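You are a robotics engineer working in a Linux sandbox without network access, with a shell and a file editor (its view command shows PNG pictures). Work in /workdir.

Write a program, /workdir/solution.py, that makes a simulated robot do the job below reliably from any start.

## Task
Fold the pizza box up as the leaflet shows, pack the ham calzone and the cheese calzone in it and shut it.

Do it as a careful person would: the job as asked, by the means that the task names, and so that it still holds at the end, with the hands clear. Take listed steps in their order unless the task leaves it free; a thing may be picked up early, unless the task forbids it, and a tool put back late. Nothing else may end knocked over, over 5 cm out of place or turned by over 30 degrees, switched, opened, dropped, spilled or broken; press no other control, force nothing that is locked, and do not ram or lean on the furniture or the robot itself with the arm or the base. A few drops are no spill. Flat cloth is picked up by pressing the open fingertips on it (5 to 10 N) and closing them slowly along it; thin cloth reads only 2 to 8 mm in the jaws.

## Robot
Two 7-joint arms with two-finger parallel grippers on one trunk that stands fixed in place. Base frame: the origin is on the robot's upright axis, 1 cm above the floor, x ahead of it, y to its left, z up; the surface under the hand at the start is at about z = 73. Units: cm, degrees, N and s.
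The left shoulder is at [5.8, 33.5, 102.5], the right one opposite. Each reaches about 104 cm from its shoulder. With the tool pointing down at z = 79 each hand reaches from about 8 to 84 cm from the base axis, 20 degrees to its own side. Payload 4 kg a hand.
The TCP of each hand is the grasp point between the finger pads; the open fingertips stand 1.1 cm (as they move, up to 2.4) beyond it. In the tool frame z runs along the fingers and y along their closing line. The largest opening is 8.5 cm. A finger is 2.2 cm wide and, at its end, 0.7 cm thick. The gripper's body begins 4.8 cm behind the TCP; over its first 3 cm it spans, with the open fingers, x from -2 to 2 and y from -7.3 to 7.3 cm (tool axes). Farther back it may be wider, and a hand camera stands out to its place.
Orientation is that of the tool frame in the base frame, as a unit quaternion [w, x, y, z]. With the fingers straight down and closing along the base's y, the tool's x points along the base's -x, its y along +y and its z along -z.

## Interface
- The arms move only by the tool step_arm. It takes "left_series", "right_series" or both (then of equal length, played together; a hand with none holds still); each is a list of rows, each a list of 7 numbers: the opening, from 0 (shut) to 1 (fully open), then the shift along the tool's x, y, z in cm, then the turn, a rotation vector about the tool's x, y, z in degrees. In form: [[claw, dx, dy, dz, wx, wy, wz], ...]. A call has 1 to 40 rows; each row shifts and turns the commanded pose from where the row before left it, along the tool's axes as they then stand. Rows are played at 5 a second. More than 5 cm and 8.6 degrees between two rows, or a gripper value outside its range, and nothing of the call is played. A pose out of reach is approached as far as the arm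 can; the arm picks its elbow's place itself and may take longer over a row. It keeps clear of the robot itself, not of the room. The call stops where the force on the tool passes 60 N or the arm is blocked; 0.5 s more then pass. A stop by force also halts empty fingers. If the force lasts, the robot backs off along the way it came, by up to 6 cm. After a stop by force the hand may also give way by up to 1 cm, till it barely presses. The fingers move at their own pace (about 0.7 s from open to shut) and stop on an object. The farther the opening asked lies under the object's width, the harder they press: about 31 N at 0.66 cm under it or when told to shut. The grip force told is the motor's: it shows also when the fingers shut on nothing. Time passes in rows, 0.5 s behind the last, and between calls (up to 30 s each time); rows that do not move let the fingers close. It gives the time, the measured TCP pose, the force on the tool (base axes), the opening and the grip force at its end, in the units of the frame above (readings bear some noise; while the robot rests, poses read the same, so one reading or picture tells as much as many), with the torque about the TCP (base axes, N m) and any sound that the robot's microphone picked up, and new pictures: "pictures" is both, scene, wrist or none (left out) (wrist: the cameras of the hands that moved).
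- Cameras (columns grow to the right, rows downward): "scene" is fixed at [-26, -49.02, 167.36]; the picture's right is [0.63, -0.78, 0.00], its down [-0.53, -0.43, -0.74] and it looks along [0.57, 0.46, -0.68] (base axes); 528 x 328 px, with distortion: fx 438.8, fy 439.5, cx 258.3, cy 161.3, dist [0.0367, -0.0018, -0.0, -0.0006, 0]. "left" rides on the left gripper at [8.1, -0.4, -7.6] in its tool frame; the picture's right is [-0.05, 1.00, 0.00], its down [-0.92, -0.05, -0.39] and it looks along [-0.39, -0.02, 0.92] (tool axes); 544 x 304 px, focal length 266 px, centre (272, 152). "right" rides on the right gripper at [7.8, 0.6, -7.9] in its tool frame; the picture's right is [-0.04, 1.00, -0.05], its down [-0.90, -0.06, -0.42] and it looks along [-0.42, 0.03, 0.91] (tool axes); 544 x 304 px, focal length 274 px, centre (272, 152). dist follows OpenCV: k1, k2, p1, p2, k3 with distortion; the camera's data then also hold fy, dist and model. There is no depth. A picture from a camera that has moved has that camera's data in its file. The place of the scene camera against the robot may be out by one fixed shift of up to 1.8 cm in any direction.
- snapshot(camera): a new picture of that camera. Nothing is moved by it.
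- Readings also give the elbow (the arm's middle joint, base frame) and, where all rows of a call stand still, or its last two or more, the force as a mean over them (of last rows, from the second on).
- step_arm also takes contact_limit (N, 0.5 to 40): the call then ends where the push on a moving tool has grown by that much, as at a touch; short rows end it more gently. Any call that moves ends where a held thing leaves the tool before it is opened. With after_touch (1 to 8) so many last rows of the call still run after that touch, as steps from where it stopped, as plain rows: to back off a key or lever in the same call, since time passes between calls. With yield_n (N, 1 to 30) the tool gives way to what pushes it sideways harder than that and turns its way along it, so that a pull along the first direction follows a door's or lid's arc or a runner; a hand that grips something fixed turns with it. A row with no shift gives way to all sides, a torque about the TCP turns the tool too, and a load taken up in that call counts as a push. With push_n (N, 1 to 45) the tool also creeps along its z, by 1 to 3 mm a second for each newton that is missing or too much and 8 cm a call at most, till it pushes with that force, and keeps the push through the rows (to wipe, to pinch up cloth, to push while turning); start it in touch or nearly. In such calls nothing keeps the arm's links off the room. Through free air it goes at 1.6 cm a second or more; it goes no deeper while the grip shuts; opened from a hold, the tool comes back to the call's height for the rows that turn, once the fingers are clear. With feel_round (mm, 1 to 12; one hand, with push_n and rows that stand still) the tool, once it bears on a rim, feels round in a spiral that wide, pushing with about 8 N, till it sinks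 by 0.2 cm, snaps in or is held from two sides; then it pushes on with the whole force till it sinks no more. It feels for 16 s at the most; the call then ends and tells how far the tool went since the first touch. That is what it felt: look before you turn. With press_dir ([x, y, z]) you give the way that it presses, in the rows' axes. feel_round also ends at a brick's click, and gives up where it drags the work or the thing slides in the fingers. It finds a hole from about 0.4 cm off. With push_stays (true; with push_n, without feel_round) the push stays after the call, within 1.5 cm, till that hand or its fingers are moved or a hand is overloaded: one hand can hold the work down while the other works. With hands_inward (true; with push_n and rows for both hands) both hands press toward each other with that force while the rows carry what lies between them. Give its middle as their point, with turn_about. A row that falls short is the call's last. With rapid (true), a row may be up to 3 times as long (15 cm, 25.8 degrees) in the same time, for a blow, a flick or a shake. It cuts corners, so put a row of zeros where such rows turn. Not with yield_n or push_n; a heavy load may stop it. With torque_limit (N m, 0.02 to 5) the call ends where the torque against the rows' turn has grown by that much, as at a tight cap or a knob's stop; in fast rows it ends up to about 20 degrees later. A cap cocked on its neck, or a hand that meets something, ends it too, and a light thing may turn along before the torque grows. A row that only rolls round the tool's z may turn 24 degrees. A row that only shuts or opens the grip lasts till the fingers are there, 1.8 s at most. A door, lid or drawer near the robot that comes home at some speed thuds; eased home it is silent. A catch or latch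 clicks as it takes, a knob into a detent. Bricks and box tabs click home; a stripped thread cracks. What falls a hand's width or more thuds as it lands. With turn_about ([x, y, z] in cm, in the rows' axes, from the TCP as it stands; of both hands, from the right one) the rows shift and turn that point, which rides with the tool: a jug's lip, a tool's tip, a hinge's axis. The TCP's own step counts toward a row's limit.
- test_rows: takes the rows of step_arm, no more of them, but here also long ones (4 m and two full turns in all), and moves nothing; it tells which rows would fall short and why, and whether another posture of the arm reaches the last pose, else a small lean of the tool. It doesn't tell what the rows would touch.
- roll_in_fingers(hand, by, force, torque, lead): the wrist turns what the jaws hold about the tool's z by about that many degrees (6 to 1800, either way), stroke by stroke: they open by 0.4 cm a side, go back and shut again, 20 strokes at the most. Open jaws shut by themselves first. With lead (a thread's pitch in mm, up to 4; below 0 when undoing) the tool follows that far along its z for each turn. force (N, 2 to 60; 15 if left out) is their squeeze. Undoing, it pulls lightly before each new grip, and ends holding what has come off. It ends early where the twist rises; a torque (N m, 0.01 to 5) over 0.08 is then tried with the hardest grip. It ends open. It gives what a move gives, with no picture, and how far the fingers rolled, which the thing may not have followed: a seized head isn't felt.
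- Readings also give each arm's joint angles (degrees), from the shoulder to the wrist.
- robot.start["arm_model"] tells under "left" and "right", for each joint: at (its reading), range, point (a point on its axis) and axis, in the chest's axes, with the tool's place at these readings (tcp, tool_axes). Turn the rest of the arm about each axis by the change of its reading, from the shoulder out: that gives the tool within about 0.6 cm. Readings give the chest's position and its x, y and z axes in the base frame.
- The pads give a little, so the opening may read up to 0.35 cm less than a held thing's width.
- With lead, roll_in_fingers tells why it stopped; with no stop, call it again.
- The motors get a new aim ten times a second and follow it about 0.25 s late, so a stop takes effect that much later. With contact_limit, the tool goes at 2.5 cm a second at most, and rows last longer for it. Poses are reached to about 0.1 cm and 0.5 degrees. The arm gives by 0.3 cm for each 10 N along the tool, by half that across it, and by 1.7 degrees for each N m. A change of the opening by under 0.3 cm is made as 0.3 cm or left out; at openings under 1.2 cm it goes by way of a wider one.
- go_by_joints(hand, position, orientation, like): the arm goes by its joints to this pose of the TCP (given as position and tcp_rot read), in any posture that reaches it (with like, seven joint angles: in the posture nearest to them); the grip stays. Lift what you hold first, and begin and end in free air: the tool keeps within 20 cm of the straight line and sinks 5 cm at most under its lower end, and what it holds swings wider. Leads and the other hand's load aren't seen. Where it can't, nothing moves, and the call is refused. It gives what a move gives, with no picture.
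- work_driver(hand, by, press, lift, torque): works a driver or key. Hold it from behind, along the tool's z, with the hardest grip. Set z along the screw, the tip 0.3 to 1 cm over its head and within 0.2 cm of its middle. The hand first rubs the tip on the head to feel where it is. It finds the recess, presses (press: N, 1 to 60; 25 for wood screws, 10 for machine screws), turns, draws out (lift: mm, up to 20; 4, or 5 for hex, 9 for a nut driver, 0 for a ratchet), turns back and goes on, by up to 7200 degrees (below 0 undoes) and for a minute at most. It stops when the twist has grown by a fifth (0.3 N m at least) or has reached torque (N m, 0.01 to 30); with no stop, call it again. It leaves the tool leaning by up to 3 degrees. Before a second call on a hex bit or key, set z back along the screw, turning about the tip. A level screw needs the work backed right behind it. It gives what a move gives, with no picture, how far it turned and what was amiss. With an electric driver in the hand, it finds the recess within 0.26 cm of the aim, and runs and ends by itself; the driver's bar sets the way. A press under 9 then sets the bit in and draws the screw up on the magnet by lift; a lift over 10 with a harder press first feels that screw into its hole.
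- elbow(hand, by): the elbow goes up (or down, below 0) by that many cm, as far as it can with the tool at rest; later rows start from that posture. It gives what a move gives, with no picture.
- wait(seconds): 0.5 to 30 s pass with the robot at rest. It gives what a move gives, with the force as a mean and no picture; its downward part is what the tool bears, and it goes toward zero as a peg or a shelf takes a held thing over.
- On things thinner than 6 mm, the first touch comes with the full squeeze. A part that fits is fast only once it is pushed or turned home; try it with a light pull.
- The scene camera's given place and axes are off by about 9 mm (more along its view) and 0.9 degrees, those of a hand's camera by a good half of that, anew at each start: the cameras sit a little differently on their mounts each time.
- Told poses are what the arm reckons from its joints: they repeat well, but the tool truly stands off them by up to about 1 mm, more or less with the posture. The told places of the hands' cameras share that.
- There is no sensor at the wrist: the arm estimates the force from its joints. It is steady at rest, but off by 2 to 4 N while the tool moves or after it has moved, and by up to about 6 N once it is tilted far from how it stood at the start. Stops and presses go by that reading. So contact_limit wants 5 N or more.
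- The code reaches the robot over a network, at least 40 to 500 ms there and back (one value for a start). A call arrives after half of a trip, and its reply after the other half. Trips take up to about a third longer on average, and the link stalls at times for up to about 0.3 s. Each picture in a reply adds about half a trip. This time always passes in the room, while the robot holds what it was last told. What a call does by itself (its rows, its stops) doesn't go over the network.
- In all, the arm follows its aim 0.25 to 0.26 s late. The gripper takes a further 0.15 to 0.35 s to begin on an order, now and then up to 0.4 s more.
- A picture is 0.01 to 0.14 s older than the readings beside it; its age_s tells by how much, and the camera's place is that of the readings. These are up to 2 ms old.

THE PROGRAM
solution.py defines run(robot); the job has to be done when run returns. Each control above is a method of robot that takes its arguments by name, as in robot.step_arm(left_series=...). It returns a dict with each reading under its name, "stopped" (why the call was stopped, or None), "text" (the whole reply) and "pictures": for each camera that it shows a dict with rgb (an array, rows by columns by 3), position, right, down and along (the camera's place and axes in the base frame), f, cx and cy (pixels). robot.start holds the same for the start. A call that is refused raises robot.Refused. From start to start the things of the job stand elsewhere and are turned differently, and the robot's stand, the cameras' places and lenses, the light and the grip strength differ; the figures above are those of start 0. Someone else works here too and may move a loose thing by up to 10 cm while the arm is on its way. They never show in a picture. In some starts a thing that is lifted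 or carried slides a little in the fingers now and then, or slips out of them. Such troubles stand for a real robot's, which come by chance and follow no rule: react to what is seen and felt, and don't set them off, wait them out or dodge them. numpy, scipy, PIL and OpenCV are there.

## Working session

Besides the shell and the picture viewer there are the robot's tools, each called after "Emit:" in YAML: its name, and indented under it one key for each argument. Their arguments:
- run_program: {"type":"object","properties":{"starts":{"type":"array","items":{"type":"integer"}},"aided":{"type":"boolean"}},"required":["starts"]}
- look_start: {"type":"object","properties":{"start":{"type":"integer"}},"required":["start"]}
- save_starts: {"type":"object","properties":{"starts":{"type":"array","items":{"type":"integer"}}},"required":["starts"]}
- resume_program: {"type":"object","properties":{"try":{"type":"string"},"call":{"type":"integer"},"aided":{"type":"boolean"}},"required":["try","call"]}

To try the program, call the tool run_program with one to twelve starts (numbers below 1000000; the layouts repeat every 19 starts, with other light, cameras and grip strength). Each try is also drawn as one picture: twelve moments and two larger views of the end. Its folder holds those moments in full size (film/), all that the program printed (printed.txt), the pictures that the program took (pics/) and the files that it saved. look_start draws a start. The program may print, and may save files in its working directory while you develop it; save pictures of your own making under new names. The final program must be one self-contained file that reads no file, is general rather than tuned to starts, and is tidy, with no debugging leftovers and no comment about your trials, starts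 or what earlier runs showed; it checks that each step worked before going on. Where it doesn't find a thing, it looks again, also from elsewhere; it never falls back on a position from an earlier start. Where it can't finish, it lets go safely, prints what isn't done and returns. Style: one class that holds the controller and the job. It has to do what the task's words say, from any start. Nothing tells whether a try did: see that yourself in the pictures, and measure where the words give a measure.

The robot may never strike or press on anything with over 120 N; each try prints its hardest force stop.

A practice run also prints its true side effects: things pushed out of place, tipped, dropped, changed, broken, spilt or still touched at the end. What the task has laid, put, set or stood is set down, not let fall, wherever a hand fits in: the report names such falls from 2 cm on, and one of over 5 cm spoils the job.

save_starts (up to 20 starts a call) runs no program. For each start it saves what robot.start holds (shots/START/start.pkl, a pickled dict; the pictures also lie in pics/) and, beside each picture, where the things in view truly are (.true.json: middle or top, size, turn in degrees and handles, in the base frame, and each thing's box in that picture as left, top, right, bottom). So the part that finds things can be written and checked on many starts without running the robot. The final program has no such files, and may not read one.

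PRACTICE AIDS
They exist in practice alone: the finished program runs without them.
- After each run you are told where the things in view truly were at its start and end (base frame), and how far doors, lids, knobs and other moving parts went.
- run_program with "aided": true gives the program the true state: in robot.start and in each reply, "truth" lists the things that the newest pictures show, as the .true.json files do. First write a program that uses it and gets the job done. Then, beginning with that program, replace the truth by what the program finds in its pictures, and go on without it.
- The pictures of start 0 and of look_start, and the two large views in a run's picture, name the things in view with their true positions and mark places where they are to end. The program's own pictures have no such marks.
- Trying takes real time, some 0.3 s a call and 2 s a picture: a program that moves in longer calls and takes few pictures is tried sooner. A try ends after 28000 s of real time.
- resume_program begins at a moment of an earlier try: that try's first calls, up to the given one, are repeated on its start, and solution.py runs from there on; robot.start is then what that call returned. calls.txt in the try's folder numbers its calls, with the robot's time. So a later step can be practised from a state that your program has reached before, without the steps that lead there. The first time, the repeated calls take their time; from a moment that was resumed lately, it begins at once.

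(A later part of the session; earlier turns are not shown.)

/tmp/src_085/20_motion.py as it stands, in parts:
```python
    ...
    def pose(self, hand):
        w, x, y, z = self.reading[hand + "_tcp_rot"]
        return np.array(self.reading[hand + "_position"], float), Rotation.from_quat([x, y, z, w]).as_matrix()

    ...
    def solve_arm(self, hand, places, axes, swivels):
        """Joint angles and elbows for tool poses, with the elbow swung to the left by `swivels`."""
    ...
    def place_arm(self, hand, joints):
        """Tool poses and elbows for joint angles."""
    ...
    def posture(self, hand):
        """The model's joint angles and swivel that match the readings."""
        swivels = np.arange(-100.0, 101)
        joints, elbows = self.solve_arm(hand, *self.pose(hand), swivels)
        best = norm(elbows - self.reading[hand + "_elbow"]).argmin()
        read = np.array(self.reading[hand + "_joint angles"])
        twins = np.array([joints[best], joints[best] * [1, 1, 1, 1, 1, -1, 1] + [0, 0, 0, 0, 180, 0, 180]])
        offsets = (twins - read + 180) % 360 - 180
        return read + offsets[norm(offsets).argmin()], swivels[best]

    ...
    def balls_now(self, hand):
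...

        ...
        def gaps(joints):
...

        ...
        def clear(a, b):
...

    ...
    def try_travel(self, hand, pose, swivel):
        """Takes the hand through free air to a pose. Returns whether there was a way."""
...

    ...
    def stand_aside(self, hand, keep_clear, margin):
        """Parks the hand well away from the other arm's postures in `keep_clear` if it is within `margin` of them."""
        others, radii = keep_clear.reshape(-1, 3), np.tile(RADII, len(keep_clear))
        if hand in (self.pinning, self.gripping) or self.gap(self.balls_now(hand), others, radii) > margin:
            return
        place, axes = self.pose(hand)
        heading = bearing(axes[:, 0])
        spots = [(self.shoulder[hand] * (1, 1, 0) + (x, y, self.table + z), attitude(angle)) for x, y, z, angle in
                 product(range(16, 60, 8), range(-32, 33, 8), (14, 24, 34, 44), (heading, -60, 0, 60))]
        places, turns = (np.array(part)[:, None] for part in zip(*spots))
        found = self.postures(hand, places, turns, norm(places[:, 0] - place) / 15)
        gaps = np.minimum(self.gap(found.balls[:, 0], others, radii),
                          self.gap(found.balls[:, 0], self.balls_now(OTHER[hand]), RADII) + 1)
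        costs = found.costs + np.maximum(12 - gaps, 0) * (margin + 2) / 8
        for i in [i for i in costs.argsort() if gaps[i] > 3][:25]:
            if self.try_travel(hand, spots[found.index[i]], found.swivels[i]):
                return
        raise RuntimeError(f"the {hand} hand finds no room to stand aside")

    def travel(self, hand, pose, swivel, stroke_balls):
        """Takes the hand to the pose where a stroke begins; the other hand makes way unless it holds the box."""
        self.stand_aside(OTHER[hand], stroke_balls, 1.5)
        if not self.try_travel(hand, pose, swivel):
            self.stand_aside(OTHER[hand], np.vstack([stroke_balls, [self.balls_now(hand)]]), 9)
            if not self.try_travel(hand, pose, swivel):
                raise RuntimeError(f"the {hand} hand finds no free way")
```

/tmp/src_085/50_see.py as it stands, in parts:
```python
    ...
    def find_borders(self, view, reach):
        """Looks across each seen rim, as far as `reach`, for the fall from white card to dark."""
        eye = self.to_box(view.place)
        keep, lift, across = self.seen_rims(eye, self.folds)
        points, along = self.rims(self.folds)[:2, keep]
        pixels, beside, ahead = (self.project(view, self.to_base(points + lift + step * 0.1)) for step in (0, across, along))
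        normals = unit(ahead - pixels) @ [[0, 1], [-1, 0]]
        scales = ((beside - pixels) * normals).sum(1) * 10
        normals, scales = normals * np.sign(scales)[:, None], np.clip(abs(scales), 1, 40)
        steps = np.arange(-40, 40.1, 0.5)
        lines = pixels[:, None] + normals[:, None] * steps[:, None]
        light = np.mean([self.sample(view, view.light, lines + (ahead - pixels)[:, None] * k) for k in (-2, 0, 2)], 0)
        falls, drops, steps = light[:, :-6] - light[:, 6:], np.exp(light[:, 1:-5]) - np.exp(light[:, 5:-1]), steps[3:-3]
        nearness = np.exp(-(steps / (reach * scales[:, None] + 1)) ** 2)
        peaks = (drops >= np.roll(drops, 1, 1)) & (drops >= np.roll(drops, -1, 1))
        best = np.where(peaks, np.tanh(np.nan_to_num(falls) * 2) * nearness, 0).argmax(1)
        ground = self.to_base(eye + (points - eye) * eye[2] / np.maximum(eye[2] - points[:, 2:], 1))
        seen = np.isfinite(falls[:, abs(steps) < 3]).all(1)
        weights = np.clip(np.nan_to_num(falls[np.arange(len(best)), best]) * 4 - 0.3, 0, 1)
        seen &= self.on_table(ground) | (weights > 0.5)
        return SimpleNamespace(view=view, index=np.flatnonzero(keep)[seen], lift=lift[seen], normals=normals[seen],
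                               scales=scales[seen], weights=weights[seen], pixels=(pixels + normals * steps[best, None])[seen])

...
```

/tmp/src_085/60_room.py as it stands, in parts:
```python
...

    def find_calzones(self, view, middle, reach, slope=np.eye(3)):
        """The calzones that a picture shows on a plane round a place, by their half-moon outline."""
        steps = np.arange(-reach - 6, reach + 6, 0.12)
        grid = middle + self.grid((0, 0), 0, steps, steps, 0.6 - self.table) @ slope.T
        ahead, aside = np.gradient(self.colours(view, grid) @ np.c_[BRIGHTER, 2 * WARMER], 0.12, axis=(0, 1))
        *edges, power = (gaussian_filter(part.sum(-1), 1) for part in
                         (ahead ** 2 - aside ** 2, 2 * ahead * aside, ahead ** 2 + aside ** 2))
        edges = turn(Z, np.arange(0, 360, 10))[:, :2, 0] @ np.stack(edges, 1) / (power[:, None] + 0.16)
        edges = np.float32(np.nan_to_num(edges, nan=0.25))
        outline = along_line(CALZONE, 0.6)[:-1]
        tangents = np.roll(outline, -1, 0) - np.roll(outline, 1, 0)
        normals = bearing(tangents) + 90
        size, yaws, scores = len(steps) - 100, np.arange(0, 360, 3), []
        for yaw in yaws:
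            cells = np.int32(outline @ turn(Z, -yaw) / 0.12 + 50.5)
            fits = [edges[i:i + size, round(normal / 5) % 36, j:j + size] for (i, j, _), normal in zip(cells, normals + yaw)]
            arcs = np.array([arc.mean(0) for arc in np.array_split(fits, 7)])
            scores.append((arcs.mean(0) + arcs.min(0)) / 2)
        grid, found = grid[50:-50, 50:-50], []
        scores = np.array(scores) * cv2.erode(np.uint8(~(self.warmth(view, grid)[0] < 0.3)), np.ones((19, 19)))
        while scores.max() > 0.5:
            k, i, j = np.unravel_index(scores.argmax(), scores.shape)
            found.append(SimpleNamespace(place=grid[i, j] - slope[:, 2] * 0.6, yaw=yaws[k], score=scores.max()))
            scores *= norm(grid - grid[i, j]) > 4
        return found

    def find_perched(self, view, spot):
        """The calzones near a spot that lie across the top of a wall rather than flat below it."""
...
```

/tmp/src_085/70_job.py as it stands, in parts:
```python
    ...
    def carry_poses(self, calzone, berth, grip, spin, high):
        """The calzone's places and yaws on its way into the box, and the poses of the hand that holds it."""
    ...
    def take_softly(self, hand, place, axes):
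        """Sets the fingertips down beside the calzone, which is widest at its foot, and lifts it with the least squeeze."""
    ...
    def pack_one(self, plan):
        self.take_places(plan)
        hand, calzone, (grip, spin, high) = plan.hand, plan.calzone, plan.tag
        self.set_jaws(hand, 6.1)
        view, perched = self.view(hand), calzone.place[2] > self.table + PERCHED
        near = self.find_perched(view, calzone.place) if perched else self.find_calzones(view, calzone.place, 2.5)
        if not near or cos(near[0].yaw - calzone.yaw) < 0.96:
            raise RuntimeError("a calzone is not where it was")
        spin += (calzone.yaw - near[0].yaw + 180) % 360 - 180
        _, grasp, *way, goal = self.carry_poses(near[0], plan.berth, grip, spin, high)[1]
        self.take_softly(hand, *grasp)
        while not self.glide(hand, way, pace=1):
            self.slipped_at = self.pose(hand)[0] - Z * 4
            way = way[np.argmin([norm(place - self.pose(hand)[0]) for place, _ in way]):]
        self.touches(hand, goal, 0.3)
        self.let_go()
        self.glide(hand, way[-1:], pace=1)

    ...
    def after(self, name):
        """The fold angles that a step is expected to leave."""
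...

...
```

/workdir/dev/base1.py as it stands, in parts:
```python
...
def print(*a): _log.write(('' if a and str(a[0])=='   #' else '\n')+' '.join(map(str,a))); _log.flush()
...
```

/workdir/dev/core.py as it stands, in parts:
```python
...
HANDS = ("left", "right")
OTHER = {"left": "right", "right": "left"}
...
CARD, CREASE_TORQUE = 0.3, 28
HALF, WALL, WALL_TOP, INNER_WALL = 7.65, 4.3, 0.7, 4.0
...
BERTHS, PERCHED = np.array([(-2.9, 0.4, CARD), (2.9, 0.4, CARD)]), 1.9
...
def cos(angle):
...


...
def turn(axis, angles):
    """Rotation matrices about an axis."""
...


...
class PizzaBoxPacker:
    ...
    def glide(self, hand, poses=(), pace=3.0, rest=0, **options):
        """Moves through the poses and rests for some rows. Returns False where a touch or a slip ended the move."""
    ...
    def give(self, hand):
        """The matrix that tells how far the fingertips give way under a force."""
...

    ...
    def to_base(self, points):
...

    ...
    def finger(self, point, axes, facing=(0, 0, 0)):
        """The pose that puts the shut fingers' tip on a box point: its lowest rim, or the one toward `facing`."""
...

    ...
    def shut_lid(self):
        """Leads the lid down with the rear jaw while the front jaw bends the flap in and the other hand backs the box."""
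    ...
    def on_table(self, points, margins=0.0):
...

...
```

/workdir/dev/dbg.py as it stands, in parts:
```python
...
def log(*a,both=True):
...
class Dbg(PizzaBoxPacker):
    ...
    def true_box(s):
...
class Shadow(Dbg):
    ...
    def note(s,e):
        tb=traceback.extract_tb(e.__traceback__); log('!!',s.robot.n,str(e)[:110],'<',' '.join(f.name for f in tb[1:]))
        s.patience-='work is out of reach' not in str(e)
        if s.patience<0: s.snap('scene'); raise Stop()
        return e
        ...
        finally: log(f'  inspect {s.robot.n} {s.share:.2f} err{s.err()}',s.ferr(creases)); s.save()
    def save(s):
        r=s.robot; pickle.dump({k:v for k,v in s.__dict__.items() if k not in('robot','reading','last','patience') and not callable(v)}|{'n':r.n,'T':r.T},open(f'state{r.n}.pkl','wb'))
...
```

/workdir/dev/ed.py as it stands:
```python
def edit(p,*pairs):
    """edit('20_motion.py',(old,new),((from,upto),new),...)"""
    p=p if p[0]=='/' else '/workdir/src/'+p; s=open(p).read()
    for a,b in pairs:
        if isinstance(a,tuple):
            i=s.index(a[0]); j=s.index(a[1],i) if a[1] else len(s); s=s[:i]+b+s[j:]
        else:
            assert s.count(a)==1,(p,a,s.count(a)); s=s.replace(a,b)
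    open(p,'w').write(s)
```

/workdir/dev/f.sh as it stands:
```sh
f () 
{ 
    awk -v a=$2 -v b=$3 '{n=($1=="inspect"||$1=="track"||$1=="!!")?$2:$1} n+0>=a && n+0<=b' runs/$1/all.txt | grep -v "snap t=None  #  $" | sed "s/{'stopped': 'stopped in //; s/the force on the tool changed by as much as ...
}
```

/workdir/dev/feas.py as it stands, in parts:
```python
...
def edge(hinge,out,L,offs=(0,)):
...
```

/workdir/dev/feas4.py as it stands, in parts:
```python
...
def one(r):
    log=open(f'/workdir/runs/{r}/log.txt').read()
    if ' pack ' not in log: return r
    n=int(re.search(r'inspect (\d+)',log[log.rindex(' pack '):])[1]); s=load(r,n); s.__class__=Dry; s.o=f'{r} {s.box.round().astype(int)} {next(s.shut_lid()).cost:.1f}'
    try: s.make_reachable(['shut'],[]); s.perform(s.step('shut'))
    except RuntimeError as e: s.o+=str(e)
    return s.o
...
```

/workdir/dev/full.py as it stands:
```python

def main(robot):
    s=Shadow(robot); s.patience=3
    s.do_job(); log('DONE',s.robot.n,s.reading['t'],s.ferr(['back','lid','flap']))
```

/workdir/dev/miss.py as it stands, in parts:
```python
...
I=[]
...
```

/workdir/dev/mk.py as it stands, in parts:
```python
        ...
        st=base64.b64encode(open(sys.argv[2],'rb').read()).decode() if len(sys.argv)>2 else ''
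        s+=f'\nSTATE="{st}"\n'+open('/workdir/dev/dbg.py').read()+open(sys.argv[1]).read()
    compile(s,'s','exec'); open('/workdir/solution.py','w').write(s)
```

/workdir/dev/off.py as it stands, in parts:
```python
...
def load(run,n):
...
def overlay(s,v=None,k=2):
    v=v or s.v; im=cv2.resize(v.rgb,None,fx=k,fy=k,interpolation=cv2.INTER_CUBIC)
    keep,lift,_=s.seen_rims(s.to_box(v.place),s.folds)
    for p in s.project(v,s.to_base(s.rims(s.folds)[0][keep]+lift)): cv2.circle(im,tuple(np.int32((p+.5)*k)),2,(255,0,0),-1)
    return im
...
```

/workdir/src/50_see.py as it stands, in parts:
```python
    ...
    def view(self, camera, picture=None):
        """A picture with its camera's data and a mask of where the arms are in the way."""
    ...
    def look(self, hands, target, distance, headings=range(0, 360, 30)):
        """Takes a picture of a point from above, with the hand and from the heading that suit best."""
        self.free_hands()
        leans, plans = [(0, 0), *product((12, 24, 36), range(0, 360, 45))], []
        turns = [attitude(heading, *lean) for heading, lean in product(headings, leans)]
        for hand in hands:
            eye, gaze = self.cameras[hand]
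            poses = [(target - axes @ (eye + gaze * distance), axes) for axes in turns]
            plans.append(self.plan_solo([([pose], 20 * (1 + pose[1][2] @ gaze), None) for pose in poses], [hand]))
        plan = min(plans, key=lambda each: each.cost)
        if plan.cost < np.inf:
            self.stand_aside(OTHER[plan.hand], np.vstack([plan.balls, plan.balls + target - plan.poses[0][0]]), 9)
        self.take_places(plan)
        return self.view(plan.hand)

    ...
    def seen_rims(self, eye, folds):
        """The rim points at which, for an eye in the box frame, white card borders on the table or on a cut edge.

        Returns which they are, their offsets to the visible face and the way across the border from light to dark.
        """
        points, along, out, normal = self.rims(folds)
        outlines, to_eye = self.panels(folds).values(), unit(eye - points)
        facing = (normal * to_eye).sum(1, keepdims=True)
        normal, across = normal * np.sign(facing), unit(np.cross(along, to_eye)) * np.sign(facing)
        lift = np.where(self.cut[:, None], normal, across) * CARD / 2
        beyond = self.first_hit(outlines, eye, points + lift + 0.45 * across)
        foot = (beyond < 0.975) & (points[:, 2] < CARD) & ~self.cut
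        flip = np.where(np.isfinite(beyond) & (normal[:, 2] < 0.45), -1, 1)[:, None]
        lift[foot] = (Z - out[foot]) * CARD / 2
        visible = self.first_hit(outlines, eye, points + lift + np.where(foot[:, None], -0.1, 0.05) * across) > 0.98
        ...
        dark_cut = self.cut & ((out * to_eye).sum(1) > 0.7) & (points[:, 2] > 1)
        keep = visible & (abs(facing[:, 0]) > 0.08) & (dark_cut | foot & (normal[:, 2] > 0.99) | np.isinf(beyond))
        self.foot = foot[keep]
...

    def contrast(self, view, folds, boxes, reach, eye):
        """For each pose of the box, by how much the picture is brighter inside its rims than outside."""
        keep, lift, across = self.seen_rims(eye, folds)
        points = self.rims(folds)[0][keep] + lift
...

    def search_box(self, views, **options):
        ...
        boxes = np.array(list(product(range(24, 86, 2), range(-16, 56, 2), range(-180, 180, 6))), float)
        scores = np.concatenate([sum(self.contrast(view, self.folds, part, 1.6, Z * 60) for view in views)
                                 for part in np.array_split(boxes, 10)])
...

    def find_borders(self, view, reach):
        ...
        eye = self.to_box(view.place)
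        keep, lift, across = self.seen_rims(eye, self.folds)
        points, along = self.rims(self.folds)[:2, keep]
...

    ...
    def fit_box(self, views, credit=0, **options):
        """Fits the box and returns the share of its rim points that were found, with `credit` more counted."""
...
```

View /workdir/v/a.png

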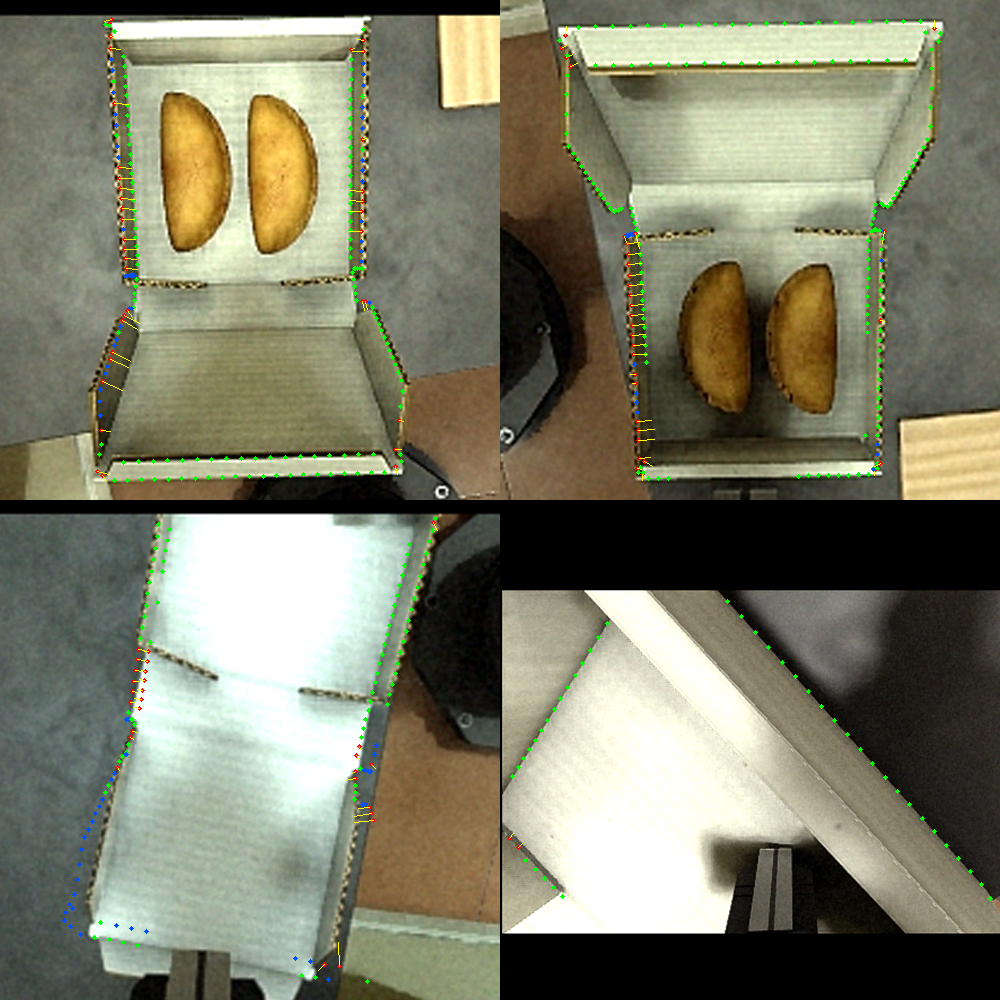

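```bash
cd /workdir; cp /tmp/src_085/50_see.py src/; cat > /tmp/e.py <<'E'
from ed import edit
edit('50_see.py',
('''white card borders on the table or on a cut edge.

        Returns which they are, their offsets to the visible face and the way across the border from light to dark.
''','''white card borders on something darker.

        That is the table, a cut edge or, in some light, the foot of a wall. Returns which points they are, their
        offsets to the visible face, the way across the border from light to dark and which of them are feet.
'''),
(("        keep = visible & (abs(facing","    def contrast"),
'''        steep = backed & (normal[:, 2] < 0.45)
        feet = steep & (points[:, 2] < 2 * CARD) & (folds["inner"] > 70)
        lift[steep & ~feet] *= -1
        across[steep] *= -1
        keep = visible & (abs(facing[:, 0]) > 0.08) & (dark_cut | feet | ~backed)
        return keep, lift[keep], across[keep], feet[keep]

'''),
("keep, lift, across = self.seen_rims(eye, folds)","keep, lift, across, _ = self.seen_rims(eye, folds)"),
("keep, lift, across = self.seen_rims(eye, self.folds)","keep, lift, across, feet = self.seen_rims(eye, self.folds)"),
("seen &= self.on_table(ground) | (weights > 0.5)","seen &= self.on_table(ground) & ~feet | (weights > 0.5)"),
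("        scores = np.concatenate([sum(self.contrast","        boxes = boxes[self.on_table(boxes * (1, 1, 0), 2)]\n        scores = np.concatenate([sum(self.contrast"))
edit('/workdir/dev/off.py',("keep,lift,_=","keep,lift,*_="))
E
dev/py /tmp/e.py; python3 dev/mk.py; dev/py miss.py 085_start91@416 085_start91@403 085_start76@372 085_start90@294;  time dev/py bench.py
```

```text
085_start91@416 0.66 [ 0.2 -0.   0.2]
085_start91@403 0.77 [0.1 0.  0.2]
085_start76@372 0.65 [-0. -0.  0.]
085_start90@294 0.89 [  -0.1   -0.2 -360.2]
inspect 0 80 share min/p10/med 0.77 0.86 0.92 err med/p90/max 0.10 0.16 0.29 yaw 0.4 0.6
inspect 1 54 share min/p10/med 0.81 0.84 0.89 err med/p90/max 0.11 0.16 0.30 yaw 0.3 0.4
inspect 2 117 share min/p10/med 0.69 0.77 0.83 err med/p90/max 0.11 0.22 0.33 yaw 0.4 0.7
inspect 3 126 share min/p10/med 0.49 0.72 0.82 err med/p90/max 0.10 0.19 0.62 yaw 0.4 0.7
track 0 387 share min/p10/med 0.54 0.88 0.98 err med/p90/max 0.19 0.41 1.60 yaw 0.7 5.5
track 1 102 share min/p10/med 0.87 0.95 1.00 err med/p90/max 0.17 0.34 0.48 yaw 0.6 0.8
track 2 287 share min/p10/med 0.58 0.86 0.95 err med/p90/max 0.18 0.37 1.02 yaw 0.6 2.5
track 3 37 share min/p10/med 0.59 0.79 0.89 err med/p90/max 0.19 0.30 0.53 yaw 0.5 0.9
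['585@82 1.07 1.6', '582@13 0.63 1.5', '574@99 0.82 1.1', '362@26 0.95 1.0', '590@294 0.58 1.0', '367@13 0.70 1.0', '576@13 0.99 1.0']
['578@341 0.49', '590@27 0.54', '369@15 0.56', '590@294 0.58', '368@431 0.59', '364@99 0.60', '370@14 0.62']
real	3m33.735s
user	6m39.260s
sys	0m3.999s
```

View /workdir/v/a.png

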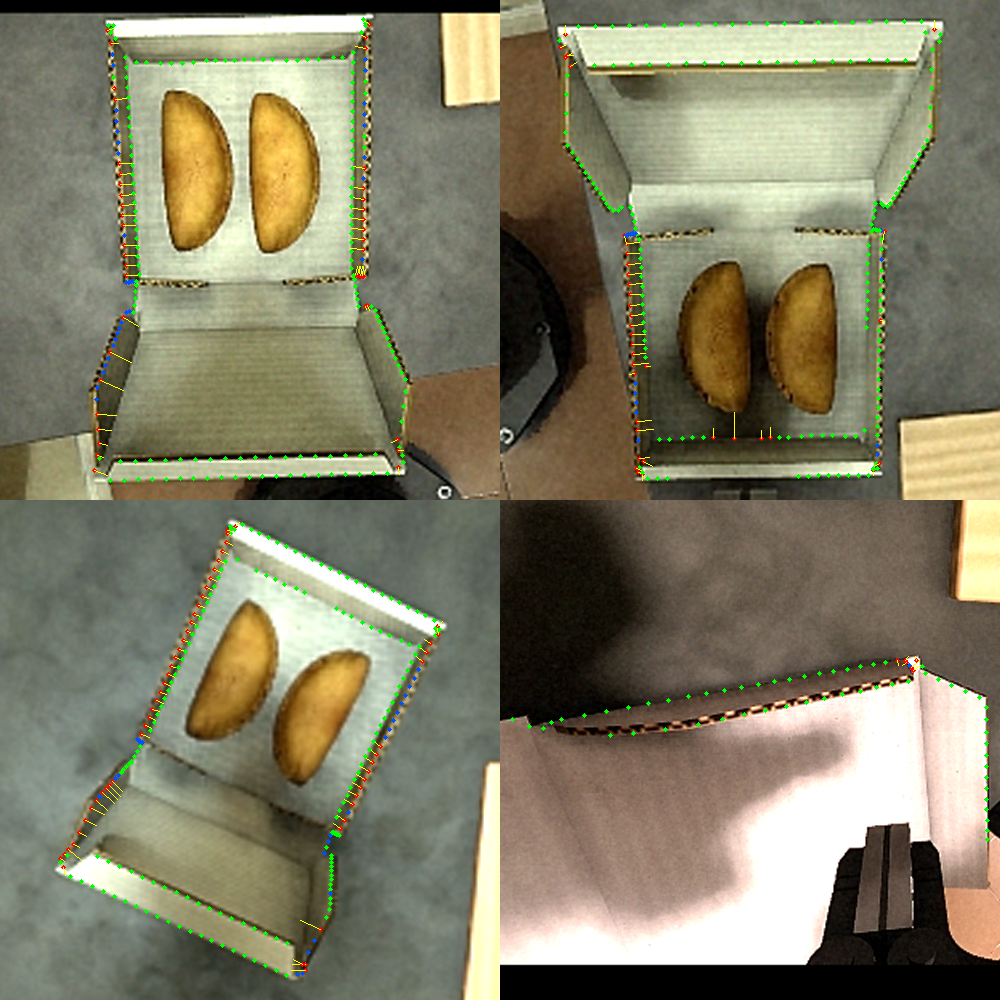

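```bash
cd /workdir; cat > /tmp/e.py <<'E'
from ed import edit
edit('20_motion.py',
('''"""Parks the hand well away from the other arm's postures in `keep_clear` if it is within `margin` of them."""''',
 '''"""Parks the hand if it is within `margin` of some postures of the other arm. Returns whether it is clear."""'''),
('''> margin:
            return
''','''> margin:
            return True
'''),
(("        for i in [i for i in costs.argsort() if gaps[i] > 3][:25]:","    def travel"),
'''        best = [i for i in costs.argsort() if gaps[i] > 3][:25]
        return any(self.try_travel(hand, spots[found.index[i]], found.swivels[i]) for i in best)

    def make_way(self, hand, keep_clear, margin):
        """Has the hand stand aside; where the other hand hems it in, that one goes first."""
        if not self.stand_aside(hand, keep_clear, margin):
            self.stand_aside(OTHER[hand], self.balls_now(hand)[None], 12)
            if not self.stand_aside(hand, keep_clear, margin):
                raise RuntimeError(f"the {hand} hand finds no room to stand aside")

'''),
("self.stand_aside(OTHER[hand], stroke_balls, 1.5)","self.make_way(OTHER[hand], stroke_balls, 1.5)"),
("self.stand_aside(OTHER[hand], np.vstack([stroke_balls","self.make_way(OTHER[hand], np.vstack([stroke_balls"))
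edit('50_see.py',("self.stand_aside(OTHER[plan.hand]","self.make_way(OTHER[plan.hand]"))
edit('60_room.py',("reach, slope=np.eye(3)):","reach, slope=np.eye(3), least=0.5):"),("while scores.max() > 0.5:","while scores.max() > least:"))
edit('70_job.py',
(("        view, perched = self.view(hand)","        self.take_softly(hand, *grasp)"),
'''        if calzone.place[2] > self.table + PERCHED:
            near = self.find_perched(self.view(hand), calzone.place)
        else:
            near = self.find_calzones(self.view(hand), calzone.place, 1, least=0.33)
        if not near or cos(near[0].yaw - calzone.yaw) < 0.96:
            raise RuntimeError("a calzone is not where it was")
        seen = max(near[0], calzone, key=lambda each: each.score)
        spin += (calzone.yaw - seen.yaw + 180) % 360 - 180
        _, grasp, *way, goal = self.carry_poses(seen, plan.berth, grip, spin, high)[1]
'''))
E
dev/py /tmp/e.py; python3 dev/mk.py
cat > dev/fake.py <<'E'
"""A kinematic stand-in for the robot."""
from off import *
class Fake:
    class Refused(Exception): pass
    def __init__(s,j): s.j=j; j.robot=s; j.reading=dict(j.reading); s.moves=[]
    def put(s,h,place,axes,sw=None,joints=None):
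        j=s.j; r=j.reading
        if joints is None: joints,e=j.solve_arm(h,place,axes,np.array(float(sw)))
        else: e=j.place_arm(h,np.array(joints))[2]
        r[h+'_position']=place; r[h+'_tcp_rot']=np.roll(Rotation.from_matrix(axes).as_quat(),1); r[h+'_joint angles']=joints; r[h+'_elbow']=e; r[h+'_width']=0; r['stopped']=None
        j.aim[h]=j.pose(h); j.opening[h]=0; return r
    def go_by_joints(s,hand,position,like,orientation):
        s.moves.append((hand[0],np.round(position))); return s.put(hand,*s.j.place_arm(hand,np.array(like))[:2],joints=like)
E
cat > /tmp/a.py <<'E'
from fake import *
import re
for run in sorted(glob.glob('/workdir/runs/085_start*')):
    r=run.split('/')[-1]; L=open(run+'/log.txt').read(); m=re.search(r'inspect (\d+)[^\n]*\n\d+ shut_lid',L)
    if not m: continue
    s=load(r,int(m[1])); s.fit_box([s.v]); F=Fake(s); g=s.shut_lid(); plan=next(g); b=g.gi_frame.f_locals['backing']; s.folds=s.after('shut')
    F.put(plan.hand,*s.finger((0,-4.5,8),plan.tag),plan.swivel); F.put(OTHER[plan.hand],b.pose[0]+Z*4.7+turn(Z,s.box[2])@Y*2,b.pose[1],b.swivel)
    s.view=lambda h:None
    try: s.look(HANDS,s.to_base(-2*Y),40); print(r,F.moves)
    except RuntimeError as e: print(r,e,F.moves)
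E
dev/py /tmp/a.py
```

```text
085_start73 [('r', array([54., -1., 87.])), ('l', array([ 39.,  20., 104.]))]
085_start75 [('l', array([54., 33., 89.])), ('r', array([ 61.,   6., 105.]))]
085_start76 [('r', array([30., -9., 87.])), ('l', array([ 53.,   2., 104.]))]
085_start78 [('r', array([54., -1., 89.])), ('l', array([ 59.,  26., 105.]))]
085_start79 [('r', array([30., -1., 88.])), ('l', array([ 54.,  11., 105.]))]
085_start80 [('r', array([38., -9., 89.])), ('l', array([ 63.,   8., 105.]))]
085_start82 [('r', array([22., -9., 99.])), ('l', array([ 49.,  11., 106.]))]
085_start83 [('r', array([43.,  9., 96.])), ('r', array([62., -1., 97.])), ('l', array([ 41.,  11., 103.]))]
085_start85 [('r', array([46., -9., 87.])), ('l', array([ 65.,  11., 104.]))]
085_start90 [('r', array([30., -1., 89.])), ('l', array([ 49.,  46., 105.]))]
085_start91 [('r', array([46., -1., 87.])), ('l', array([ 64.,  20., 104.]))]
```

```bash
cd /workdir; sed -n '1,/def behind_lid/p' src/40_fold.py; cat > /tmp/a.py <<'E'
from off import *
K=['left side','right side','left front ear','right front ear','left back ear','right back ear','front wall','wall top','inner wall','back wall','lid','left lid wing','right lid wing','lid flap']
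for run in sorted(glob.glob('/workdir/runs/'+sys.argv[1]+'_start*')):
    n=max(int(f.split('state')[-1][:-4]) for f in glob.glob(run+'/state*.pkl')); T=pickle.load(open(f'{run}/state{n}.pkl','rb'))['T']
    print(run[-3:],[round(T[k]['now']) for k in K])
print(T['inner wall'],T['wall top'],T['lid'])
E
dev/py /tmp/a.py 085
```

```text
    # ---- Folding: each step yields its plan, and goes on once the hands have taken their places ----

    def plan_stroke(self, points, choices, spots, support, **after):
        """Plans a stroke through box points. The `support` point has to lie on the table."""
        strokes = [([self.finger(point, axes) for point in points], cost, axes)
                   for axes, cost in choices if self.on_table(self.to_base(support))]
        return self.plan_pair(strokes, self.pin_choices(spots, [self.folds, self.folds | after]))

    def at_crease(self, crease, out, axes):
        """Two ways to name a pose of the finger's leading rim: by distance and height, or behind a tilted panel."""
        axes = turn(np.cross(out, Z), 2) @ axes

        def at(far, high):
            return self.finger(np.r_[crease, high] + out * far, axes, -out)

        def behind(angle, radius):
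            return at(radius * cos(angle) + CARD / 2 * sin(angle), radius * sin(angle) + CARD / 2 * (1 - cos(angle)))

        return at, behind

    def follow_holder(self):
        """The pinned box goes along where the holding hand gives way."""
        place, axes = self.pose(self.pinning)
        shift = (place - self.aim[self.pinning][0]) * (1, 1, 0)
        self.box, self.aim[self.pinning] = self.box + shift, (place, axes)

    def lift_edge(self, hand, at, length):
        """Bears on a flat panel's edge and leads it up by friction, time and again, until the finger gets below it.

        A long panel is pushed only lightly on the way up, lest it buckle at its other creases.
        """
        def pressing(radius, angle, force, depth=0.1):
            place, axes = at(radius * cos(angle), radius * sin(angle) - depth)
            push = turn(np.cross(out, Z), angle) @ (Z * CREASE_TORQUE / length * min(angle / 20, 1) - out * force)
            return place + give @ push, axes

        out, give, flat = at(1, 0)[0] - at(0, 0)[0], self.give(hand), 0
        for vigour in (1, 1, 1.15, 1.3, 1.5, 1.5):
            idle, force, depth = self.force(hand), min(480 / length ** 2, 18) * vigour, 0.22 * vigour ** 2
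            self.stroke(hand, [at(length + 0.7, 0.8), at(length + 0.7, -depth), pressing(length, 0, max(force, 16), depth)], rest=1)
            self.follow_holder()
            reach = (self.pose(hand)[0] - at(0, 0)[0]) @ out
            if (self.force(hand) - idle) @ (out - Z / 2) < 5:
                if flat or vigour > 1.4:
                    return
                continue
            self.stroke(hand, [pressing(reach, angle, force) for angle in range(0, 41 if reach < flat - 0.25 else 61, 10)])
            if reach < flat - 0.25:
                return
            flat = max(flat, reach)
            self.stroke(hand, [at(length * 0.7, length * 0.9), at(length + 0.7, length * 0.55)])
        raise RuntimeError("the finger finds no hold on the card's edge")

    def raise_panel(self, name, crease, out, length, peak, spots):
        """Lifts a flat panel until the finger gets behind it, then bends it over to `peak` degrees."""
        keys = (length + 2, 8), (length + 2, 0), (length / 2 * cos(peak), max(length * sin(peak), 1.5))
        heading = bearing(out)
        overhangs = not self.on_table(self.to_base(np.r_[crease, 0] + out * (length + 1)), 1)
        choices = [(axes, cost + AWKWARD * overhangs)
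                   for axes, cost in attitudes((heading, heading + 180), (heading - 90, heading + 90))]
        hand, axes = yield self.plan_stroke([np.r_[crease, high] + out * far for far, high in keys], choices, spots,
                                            np.r_[crease, 0] + out, **{name: min(peak, 80)})
        at, behind = self.at_crease(crease, out, axes)
        self.descend(hand, at(length + 1, 6.5), at(length + 1, 1.5))
        self.lift_edge(hand, at, length)
        self.glide(hand, [behind(angle, length - 0.9) for angle in np.linspace(45, peak, 9)], 0.5, 10, contact_limit=40)
        self.stroke(hand, [*(behind(angle, length - 0.6) for angle in np.linspace(min(peak, 150), 70, 5)),
                           at(length / 2, max(length + 1.5, 7))])

    def raise_side(self, sx):
        spots = [(-sx * x, y, CARD, abs(y) / 4) for x, y in ((4.5, 0), (4.5, 3.5), (4.5, -3.5), (2.5, 0))]
        return self.raise_panel(f"side{sx}", (sx * HALF, 0), sx * X, WALL, 185, spots)

    def raise_wing(self, sx):
        spots = [(-sx * x, 20 + y, CARD, abs(y) / 4) for x, y in ((4, 0), (4, 3), (4, -3.5), (2.5, 0))]
        return self.raise_panel(f"wing{sx}", (sx * LID_HALF, 20), sx * X, WING, 168, spots)

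    def raise_flap(self):
        spots = [(x, 15, CARD, abs(x) / 4) for x in (-3, -1.5, 0, 1.5, 3)]
        return self.raise_panel("flap", (0, LID_END), Y, FLAP, 112, spots)

    def turn_ear(self, sx, sy):
        """Sweeps an ear round the end of its side wall into the box."""
        keys = np.array([(12, 6.5, 8), (12, 6.5, 1.2), (8, 10.5, 1.2), (5, 5, 1.2)]) * (sx, sy, 1)
        spots = [(-sx * x, -sy * y, CARD, 0) for x, y in ((4.5, 0), (4, 4), (0, 4), (4, -3), (-3, 4))]
        hand, axes = yield self.plan_stroke(keys, attitudes(range(0, 360, 90), range(0, 360, 90), [14]), spots, (0, 0, 0))

        def behind(angle, high=1.2, gap=0.0):
            along, facing = np.array([-sx * sin(angle), sy * cos(angle), 0]), np.array([sx * cos(angle), sy * sin(angle), 0])
            gap += CARD / 2 + abs(facing @ axes)[:2] @ (FINGER_WIDTH / 2, FINGER_THICKNESS) + 3 * max(facing @ axes[:, 2], 0)
            return self.jaws((sx * 7.75, sy * EAR_CREASE, high) + 3.2 * along + gap * facing, axes, 0)

        self.descend(hand, behind(-60, 6.5, 1.5), behind(-60, gap=1.5))
        self.glide(hand, [behind(angle) for angle in np.linspace(-60, 155, 15)], pace=0.8, rest=6)
        self.glide(hand, [*(behind(angle) for angle in np.linspace(155, 80, 5)), behind(80, 7)], pace=1.2)

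    def raise_front(self):
        return self.raise_panel("front", (0, -HALF), -Y, FRONT, 90, FRONT_PINS)

    def astride(self, outer, inner, axes):
        """The pose and opening that put the two fingertips on these (y, z) points, a little toward the camera's side."""
        span, (y, z) = np.subtract(inner, outer), np.add(inner, outer) / 2
        middle = 2 * axes[0, 0], y, z + abs(axes[2, 0]) * FINGER_WIDTH / 2
        return self.jaws(middle, turn(X, np.degrees(np.arctan2(span[1], span[0]))) @ axes, norm(span))

    def plan_astride(self, keys, points=()):
        """Plans a stroke of the open jaws across the front wall, after one of the shut fingers through `points`."""
        strokes = [([self.finger(point, axes) for point in points] + [self.astride(*tips, axes) for tips in keys], cost, axes)
                   for heading in (0, 180) for axes, cost in attitudes([heading], [heading], (12, 24))]
        spots = [(x, y + 1, z, cost) for x, y, z, cost in FRONT_PINS]
        return self.plan_pair(strokes, self.pin_choices(spots, [self.folds]))

    def crease_top(self):
        """Pinches the upright front down to the wall's top and swings the wall out, which breaks that crease alone."""
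        def pinching(angle):
            tip = -HALF - WALL * cos(angle), CARD + (WALL - 0.15) * sin(angle)
            return self.astride(tip, tip, axes)

        lead = [((-16.5, high), (-9, high)) for high in (10, 3.5)]
        for angle, inner in ((40, -8.6), (55, -8.4), (70, -7.5), (90, -6.5)):
            lead.append(((-HALF - 0.3 - FRONT * cos(angle), FRONT * sin(angle) - 2), (inner, FRONT * sin(angle) - 2)))
        lead.append(((-8.2, WALL + CARD + 0.2), (-6.9, WALL + CARD + 0.2)))
        hand, axes = yield self.plan_astride([lead[0], lead[-1], ((-12, 1), (-12, 1))])
        self.set_jaws(hand, 7.5)
        self.descend(hand, *(self.astride(*tips, axes) for tips in lead))
        self.gripping = hand
        self.stroke(hand, [pinching(90)], rest=5)
        if self.reading[hand + "_width"] < 0.05:
            raise RuntimeError("the jaws miss the front wall")
        self.stroke(hand, [pinching(angle) for angle in range(80, 0, -15)], rest=8)
        self.stroke(hand, [pinching(angle) for angle in (20, 35, 48)])
        self.let_go()
        self.rise(hand, 10)

    def roll_inner_wall(self):
        """Presses the ears down, rolls the inner wall over them between the jaws and rocks it until its tabs click."""
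        def rock(*tilts):
            for tilt in tilts:
                width = self.reading[hand + "_width"]
                middle = 2 * axes[0, 0], -7.8 + width / 2 + min(tilt, 0) * 0.03, 0.9 + abs(axes[2, 0]) * FINGER_WIDTH / 2
                self.stroke(hand, [self.jaws(middle, turn(X, tilt) @ axes, width)[:2]], pace=0.3, rest=1)

        shut = [(tip, tip) for tip in ((-16, 10), (-16, 5), (-11.7, 6.2), (-9.3, 6.8), (-7, 6.6), (-5.2, 5.6), (-4.3, 4.8))]
        outer = (-9.5, 5.6), (-9.3, 3.3), (-7.8, 2.7), (-7.9, 2.1), (-8, 1.3), (-8, 0.7)
        inner = (-4, 4.7), (-3.9, 4.2), (-3.7, 3.8), (-4.1, 2.2), (-4.7, 1.3), (-5.4, 0.7)
        keys = [*shut, *zip(outer, inner)]
        on_ears = [(sx * x, -7.4, z) for sx in (-1, 1) for x, z in ((5, 10), (6.9, 5.4), (5, 4.15), (5, 10))]
        hand, axes = yield self.plan_astride([keys[i] for i in (0, 7, 9, 12)], on_ears[:3:2] + on_ears[6:7])
        self.stroke(hand, [self.finger(point, axes) for point in on_ears], limit=25)
        self.clicks = 0
        self.stroke(hand, [self.astride(*tips, axes) for tips in keys], limit=25)
        self.gripping = hand
        self.set_jaws(hand, 0)
        if self.reading[hand + "_width"] > 3.4:
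            raise RuntimeError("the inner wall does not go over the ears")
        for _ in range(8):
            rock(-8, 10)
            if self.clicks:
                break
        else:
            raise RuntimeError("the tabs do not click home")
        self.folds = self.after("inner")
        rock(-8, 10, 0)
        self.let_go()
        self.withdraw(hand)
        self.glide(hand, [self.finger((0, -7.3, high), axes) for high in (7, 3.3)], pace=0.4, contact_limit=38)

    @staticmethod
    def on_lid(back, lid, far, deep):
        """The box point that lies `far` along the lid and `deep` on its inner side, for these fold angles."""
        return (0, HALF, CARD / 2) + turn(X, back) @ (Y * WALL + turn(X, lid) @ (0, far, deep))

    def behind_lid(self, back, lid, short):
t73 [90, 90, 90, 90, 89, 89, 89, 94, 85, 87, 92, 88, 88, 87]
t74 [90, 89, 90, 90, 86, 86, 89, 90, 89, 46, 23, 86, 85, 55]
t75 [90, 90, 90, 90, 89, 89, 89, 94, 85, 87, 93, 90, 88, 86]
t76 [90, 90, 90, 90, 89, 89, 89, 95, 84, 87, 92, 88, 89, 87]
t78 [90, 90, 90, 90, 89, 89, 89, 94, 84, 87, 92, 88, 89, 87]
t79 [90, 90, 90, 90, 86, 86, 89, 94, 85, 46, 23, 86, 86, 58]
t80 [90, 90, 90, 90, 89, 89, 89, 94, 85, 87, 93, 89, 89, 87]
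t82 [90, 90, 90, 90, 89, 89, 89, 95, 84, 87, 92, 88, 88, 87]
t83 [90, 90, 90, 90, 86, 86, 89, 94, 85, 46, 23, 90, 88, 58]
t85 [90, 90, 90, 90, 89, 89, 89, 94, 85, 87, 93, 88, 90, 87]
t90 [90, 89, 90, 90, 89, 89, 89, 80, 98, 87, 92, 88, 87, 87]
t91 [90, 90, 90, 90, 83, 85, 89, 94, 85, 28, 16, 84, 90, 47]
{'name': 'pizza box inner wall', 'centre': [69.7, 22.6, 75.5], 'handles': [[69.7, 22.6, 74.2]], 'moves': 'turns', 'axis': [-0.08, -1.0, 0.0], 'pivot': [69.8, 22.6, 77.6], 'now': 85.0, 'shut_open': [90.0, 0.0]} {'name': 'pizza box wall top', 'centre': [70.1, 22.6, 77.7], 'moves': 'turns', 'axis': [-0.08, -1.0, 0.0], 'pivot': [70.4, 22.6, 77.7], 'now': 94.0, 'shut_open': [90.0, 0.0]} {'name': 'pizza box lid', 'centre': [46.3, 24.5, 80.5], 'moves': 'turns', 'axis': [0.08, 1.0, 0.0], 'pivot': [51.4, 24.1, 75.4], 'now': 16.3, 'shut_open': [90.0, 0.0]}
```

```bash
cd /workdir; . dev/f.sh; for r in 90 74 73; do n=$(grep roll_inner runs/085_start$r/log.txt | tail -1); echo $n; m=$(grep -A3 roll_inner runs/085_start$r/log.txt | grep inspect | tail -1 | awk '{print $2}'); m=${m:-$((${n%% *}+30))}; f 085_start$r $((m-13)) $((m-1)) 140; done
```

```text
204 roll_inner_wall r c3.8 lean 24 26
228 step r[1.8 -7.1 1.4] F[-2 4 1] w1.37 g39 # WT=76 
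229 step r[1.8 -7.3 1.5] F[5 -4 1] w1.12 g39 # WT=80 
230 step r[1.8 -7.1 1.3] F[-2 8 0] w1.37 g39 # WT=77 
231 step r[1.8 -7.2 1.3] F[1 -1 0] w0.95 g39 # WT=79 
232 step r[1.8 -7.2 1.4] F[0 0 0] w2.52 g0 # 
233 step r[1.7 -7.3 12.] F[0 -1 0] w2.52 g0 # 
234 step r[1.7 -7.2 12.] F[0 -1 0] # 
235 step r[-1.2 -7.1 5.] F[5 -2 16] # IW=99 
236 step r[-1.3 -7.1 7.8] F[0 0 0] # 
237 step l[1.4 4.2 1.7] F[0 0 0] # 
238 step l[1.4 4.2 8.] F[1 -2 -1] # 
239 go_b r[28.9 -26.4 11.6] F[1 -2 -1] # 
240 go_b l[1.2 8.1 22.5] F[2 0 -1] # 
180 roll_inner_wall r c6.4 lean 24 14
197 step r[1.9 -7. 1.2] F[1 5 -1] w1.44 g31 # 
198 step r[1.9 -7.3 1.3] F[5 -4 2] w1.25 g30 # 
199 step r[1.9 -7. 1.2] F[-2 7 -2] w1.4 g31 # 
200 step r[1.9 -7.1 1.3] F[3 0 0] w0.97 g31 # 
201 step r[1.9 -7.1 1.4] F[2 0 0] w2.54 g0 # IW=98 
202 step r[1.9 -7.1 12.] F[1 -1 0] w2.54 g0 # 
203 step r[1.9 -7.1 12.] F[2 -1 0] # 
204 step r[-1.1 -7.2 5.] F[7 -7 17] # 
205 step r[-1.2 -7.3 8.] F[2 -1 2] # 
206 step l[-1.8 3.8 1.2] F[-1 0 -1] # 
207 step l[-1.9 3.7 8.] F[0 -1 0] # 
208 go_b r[21.8 -6.9 21.6] F[1 0 2] # 
209 go_b l[-0.4 6. 21.2] F[0 0 1] # 
169 roll_inner_wall r c1.3 lean 0 26
186 step r[1.9 -7. 0.9] F[2 10 -3] w1.37 g42 # WT=79 
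187 step r[1.9 -7.3 1.] F[2 -8 4] w1.15 g42 # WT=81 
188 step r[1.9 -7. 0.8] F[0 11 -3] w1.37 g42 # WT=79 
189 step r[1.9 -7.2 0.9] F[0 -3 -2] w0.92 g42 # 
190 step r[1.9 -7. 1.] F[0 -1 1] w2.52 g0 # 
191 step r[1.9 -7. 12.1] F[0 -2 0] w2.52 g0 # 
192 step r[1.9 -7. 12.1] F[0 -2 1] # 
193 step r[-0.1 -7.2 4.6] F[1 -9 22] # WT=83 IW=96 
194 step r[-0.1 -7.2 8.] F[1 -3 0] # 
195 step l[0.7 3.6 1.6] F[0 -2 -1] # 
196 step l[0.7 3.6 8.] F[0 -1 0] # 
197 go_b r[10.5 -20.1 11.7] F[1 -2 0] # 
198 go_b l[-3.2 11.3 22.7] F[2 0 -1] # 
```

```bash
cd /workdir; . dev/f.sh; for r in 90 74 73 76; do n=$(grep raise_back runs/085_start$r/log.txt | tail -1); echo $n; m=${n%% *}; f 085_start$r $((m+2)) $((m+10)) 140 | grep step | head -5; done; grep -h -o "^[0-9]* step.*WT=[0-9]*" runs/085_start76/all.txt | tail -3 | cut -c1-150
```

```text
346 raise_back l c2.9 lean 0 26
349 step r[-0.1 -6.4 5.9] F[0 0 -1] # 
350 step r[-0.1 -6.5 5.] F[0 -2 30] # 
351 step r[-0.1 -6.5 5.] F[0 -2 37] # 
355 step l[-0.1 29.2 2.9] F[-1 -2 -1] # 
356 step l[-0. 4.7 16.1] F[0 1 0] # BW=91 LID=19 
316 raise_back l c5.0 lean 0 38
319 step r[0.6 -6.3 5.9] F[-1 -1 1] # 
320 step r[0.5 -6.4 4.9] F[-1 0 32] # WT=89 IW=90 
321 step r[0.5 -6.4 4.9] F[-3 -2 38] # 
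325 step l[-0.1 29.2 2.9] F[1 1 3] # 
326 step l[-0. 4.2 15.9] F[-1 0 2] # BW=91 LID=21 
305 raise_back l c2.9 lean 0 38
309 step r[0. -6.9 5.8] F[0 -1 0] # 
310 step r[0.1 -7. 4.6] F[0 1 34] # WT=94 IW=85 
314 step l[-0.1 29.1 2.9] F[1 0 0] # 
315 step l[-0.1 4. 15.9] F[1 1 -1] # BW=91 LID=21 
287 raise_back l c5.5 lean 14 38
292 step r[-2.7 -6.4 6.1] F[1 0 0] # 
293 step r[-2.9 -6.3 5.1] F[-5 1 33] # WT=95 IW=84 
294 step r[-2.9 -6.3 5.1] F[-1 -1 37] # 
182 step t=522.7 l[-2.  -7.1  0.9] F[-2 -1 -1] w0.91 g29  # WT=81
186 step t=532.7 l[ 0.1 -7.   4.5] F[-1 -4 28]  # WT=91
293 step t=811.4 r[-2.9 -6.3  5.1] F[-5  1 33]  # WT=95
```

```bash
cd /workdir; cat > /tmp/e.py <<'E'
from ed import edit
edit('40_fold.py',
("        self.glide(hand, [self.finger((0, -7.3, high), axes) for high in (7, 3.3)], pace=0.4, contact_limit=38)\n",
'''        top, top_axes = self.finger((0, -7.3, WALL + CARD), axes)
        self.glide(hand, [(top + shift, top_axes) for shift in (Z * 2.5, 0, self.give(hand) @ Z * -36)], 0.4, contact_limit=38)
'''))
edit('/workdir/dev/dbg.py',("        s.patience-=","        s.dump(); s.patience-="),
("    def save(s):","    def dump(s):\n        pickle.dump((s.reading|{'pictures':None},s.robot.new,s.true_box(),{k:x for k,x in s.__dict__.items() if k not in('robot','reading','last') and not callable(x)}),open(f'dump{s.robot.n}.pkl','wb'))\n    def save(s):"))
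E
dev/py /tmp/e.py; sed -i 's/patience=3/patience=5/' dev/full.py; python3 dev/mk.py; python3 dev/mk.py dev/full.py; python3 -c "print([(s,s%19) for s in range(92,116)])"
```

```text
[(92, 16), (93, 17), (94, 18), (95, 0), (96, 1), (97, 2), (98, 3), (99, 4), (100, 5), (101, 6), (102, 7), (103, 8), (104, 9), (105, 10), (106, 11), (107, 12), (108, 13), (109, 14), (110, 15), (111, 16), (112, 17), (113, 18), (114, 0), (115, 1)]
```

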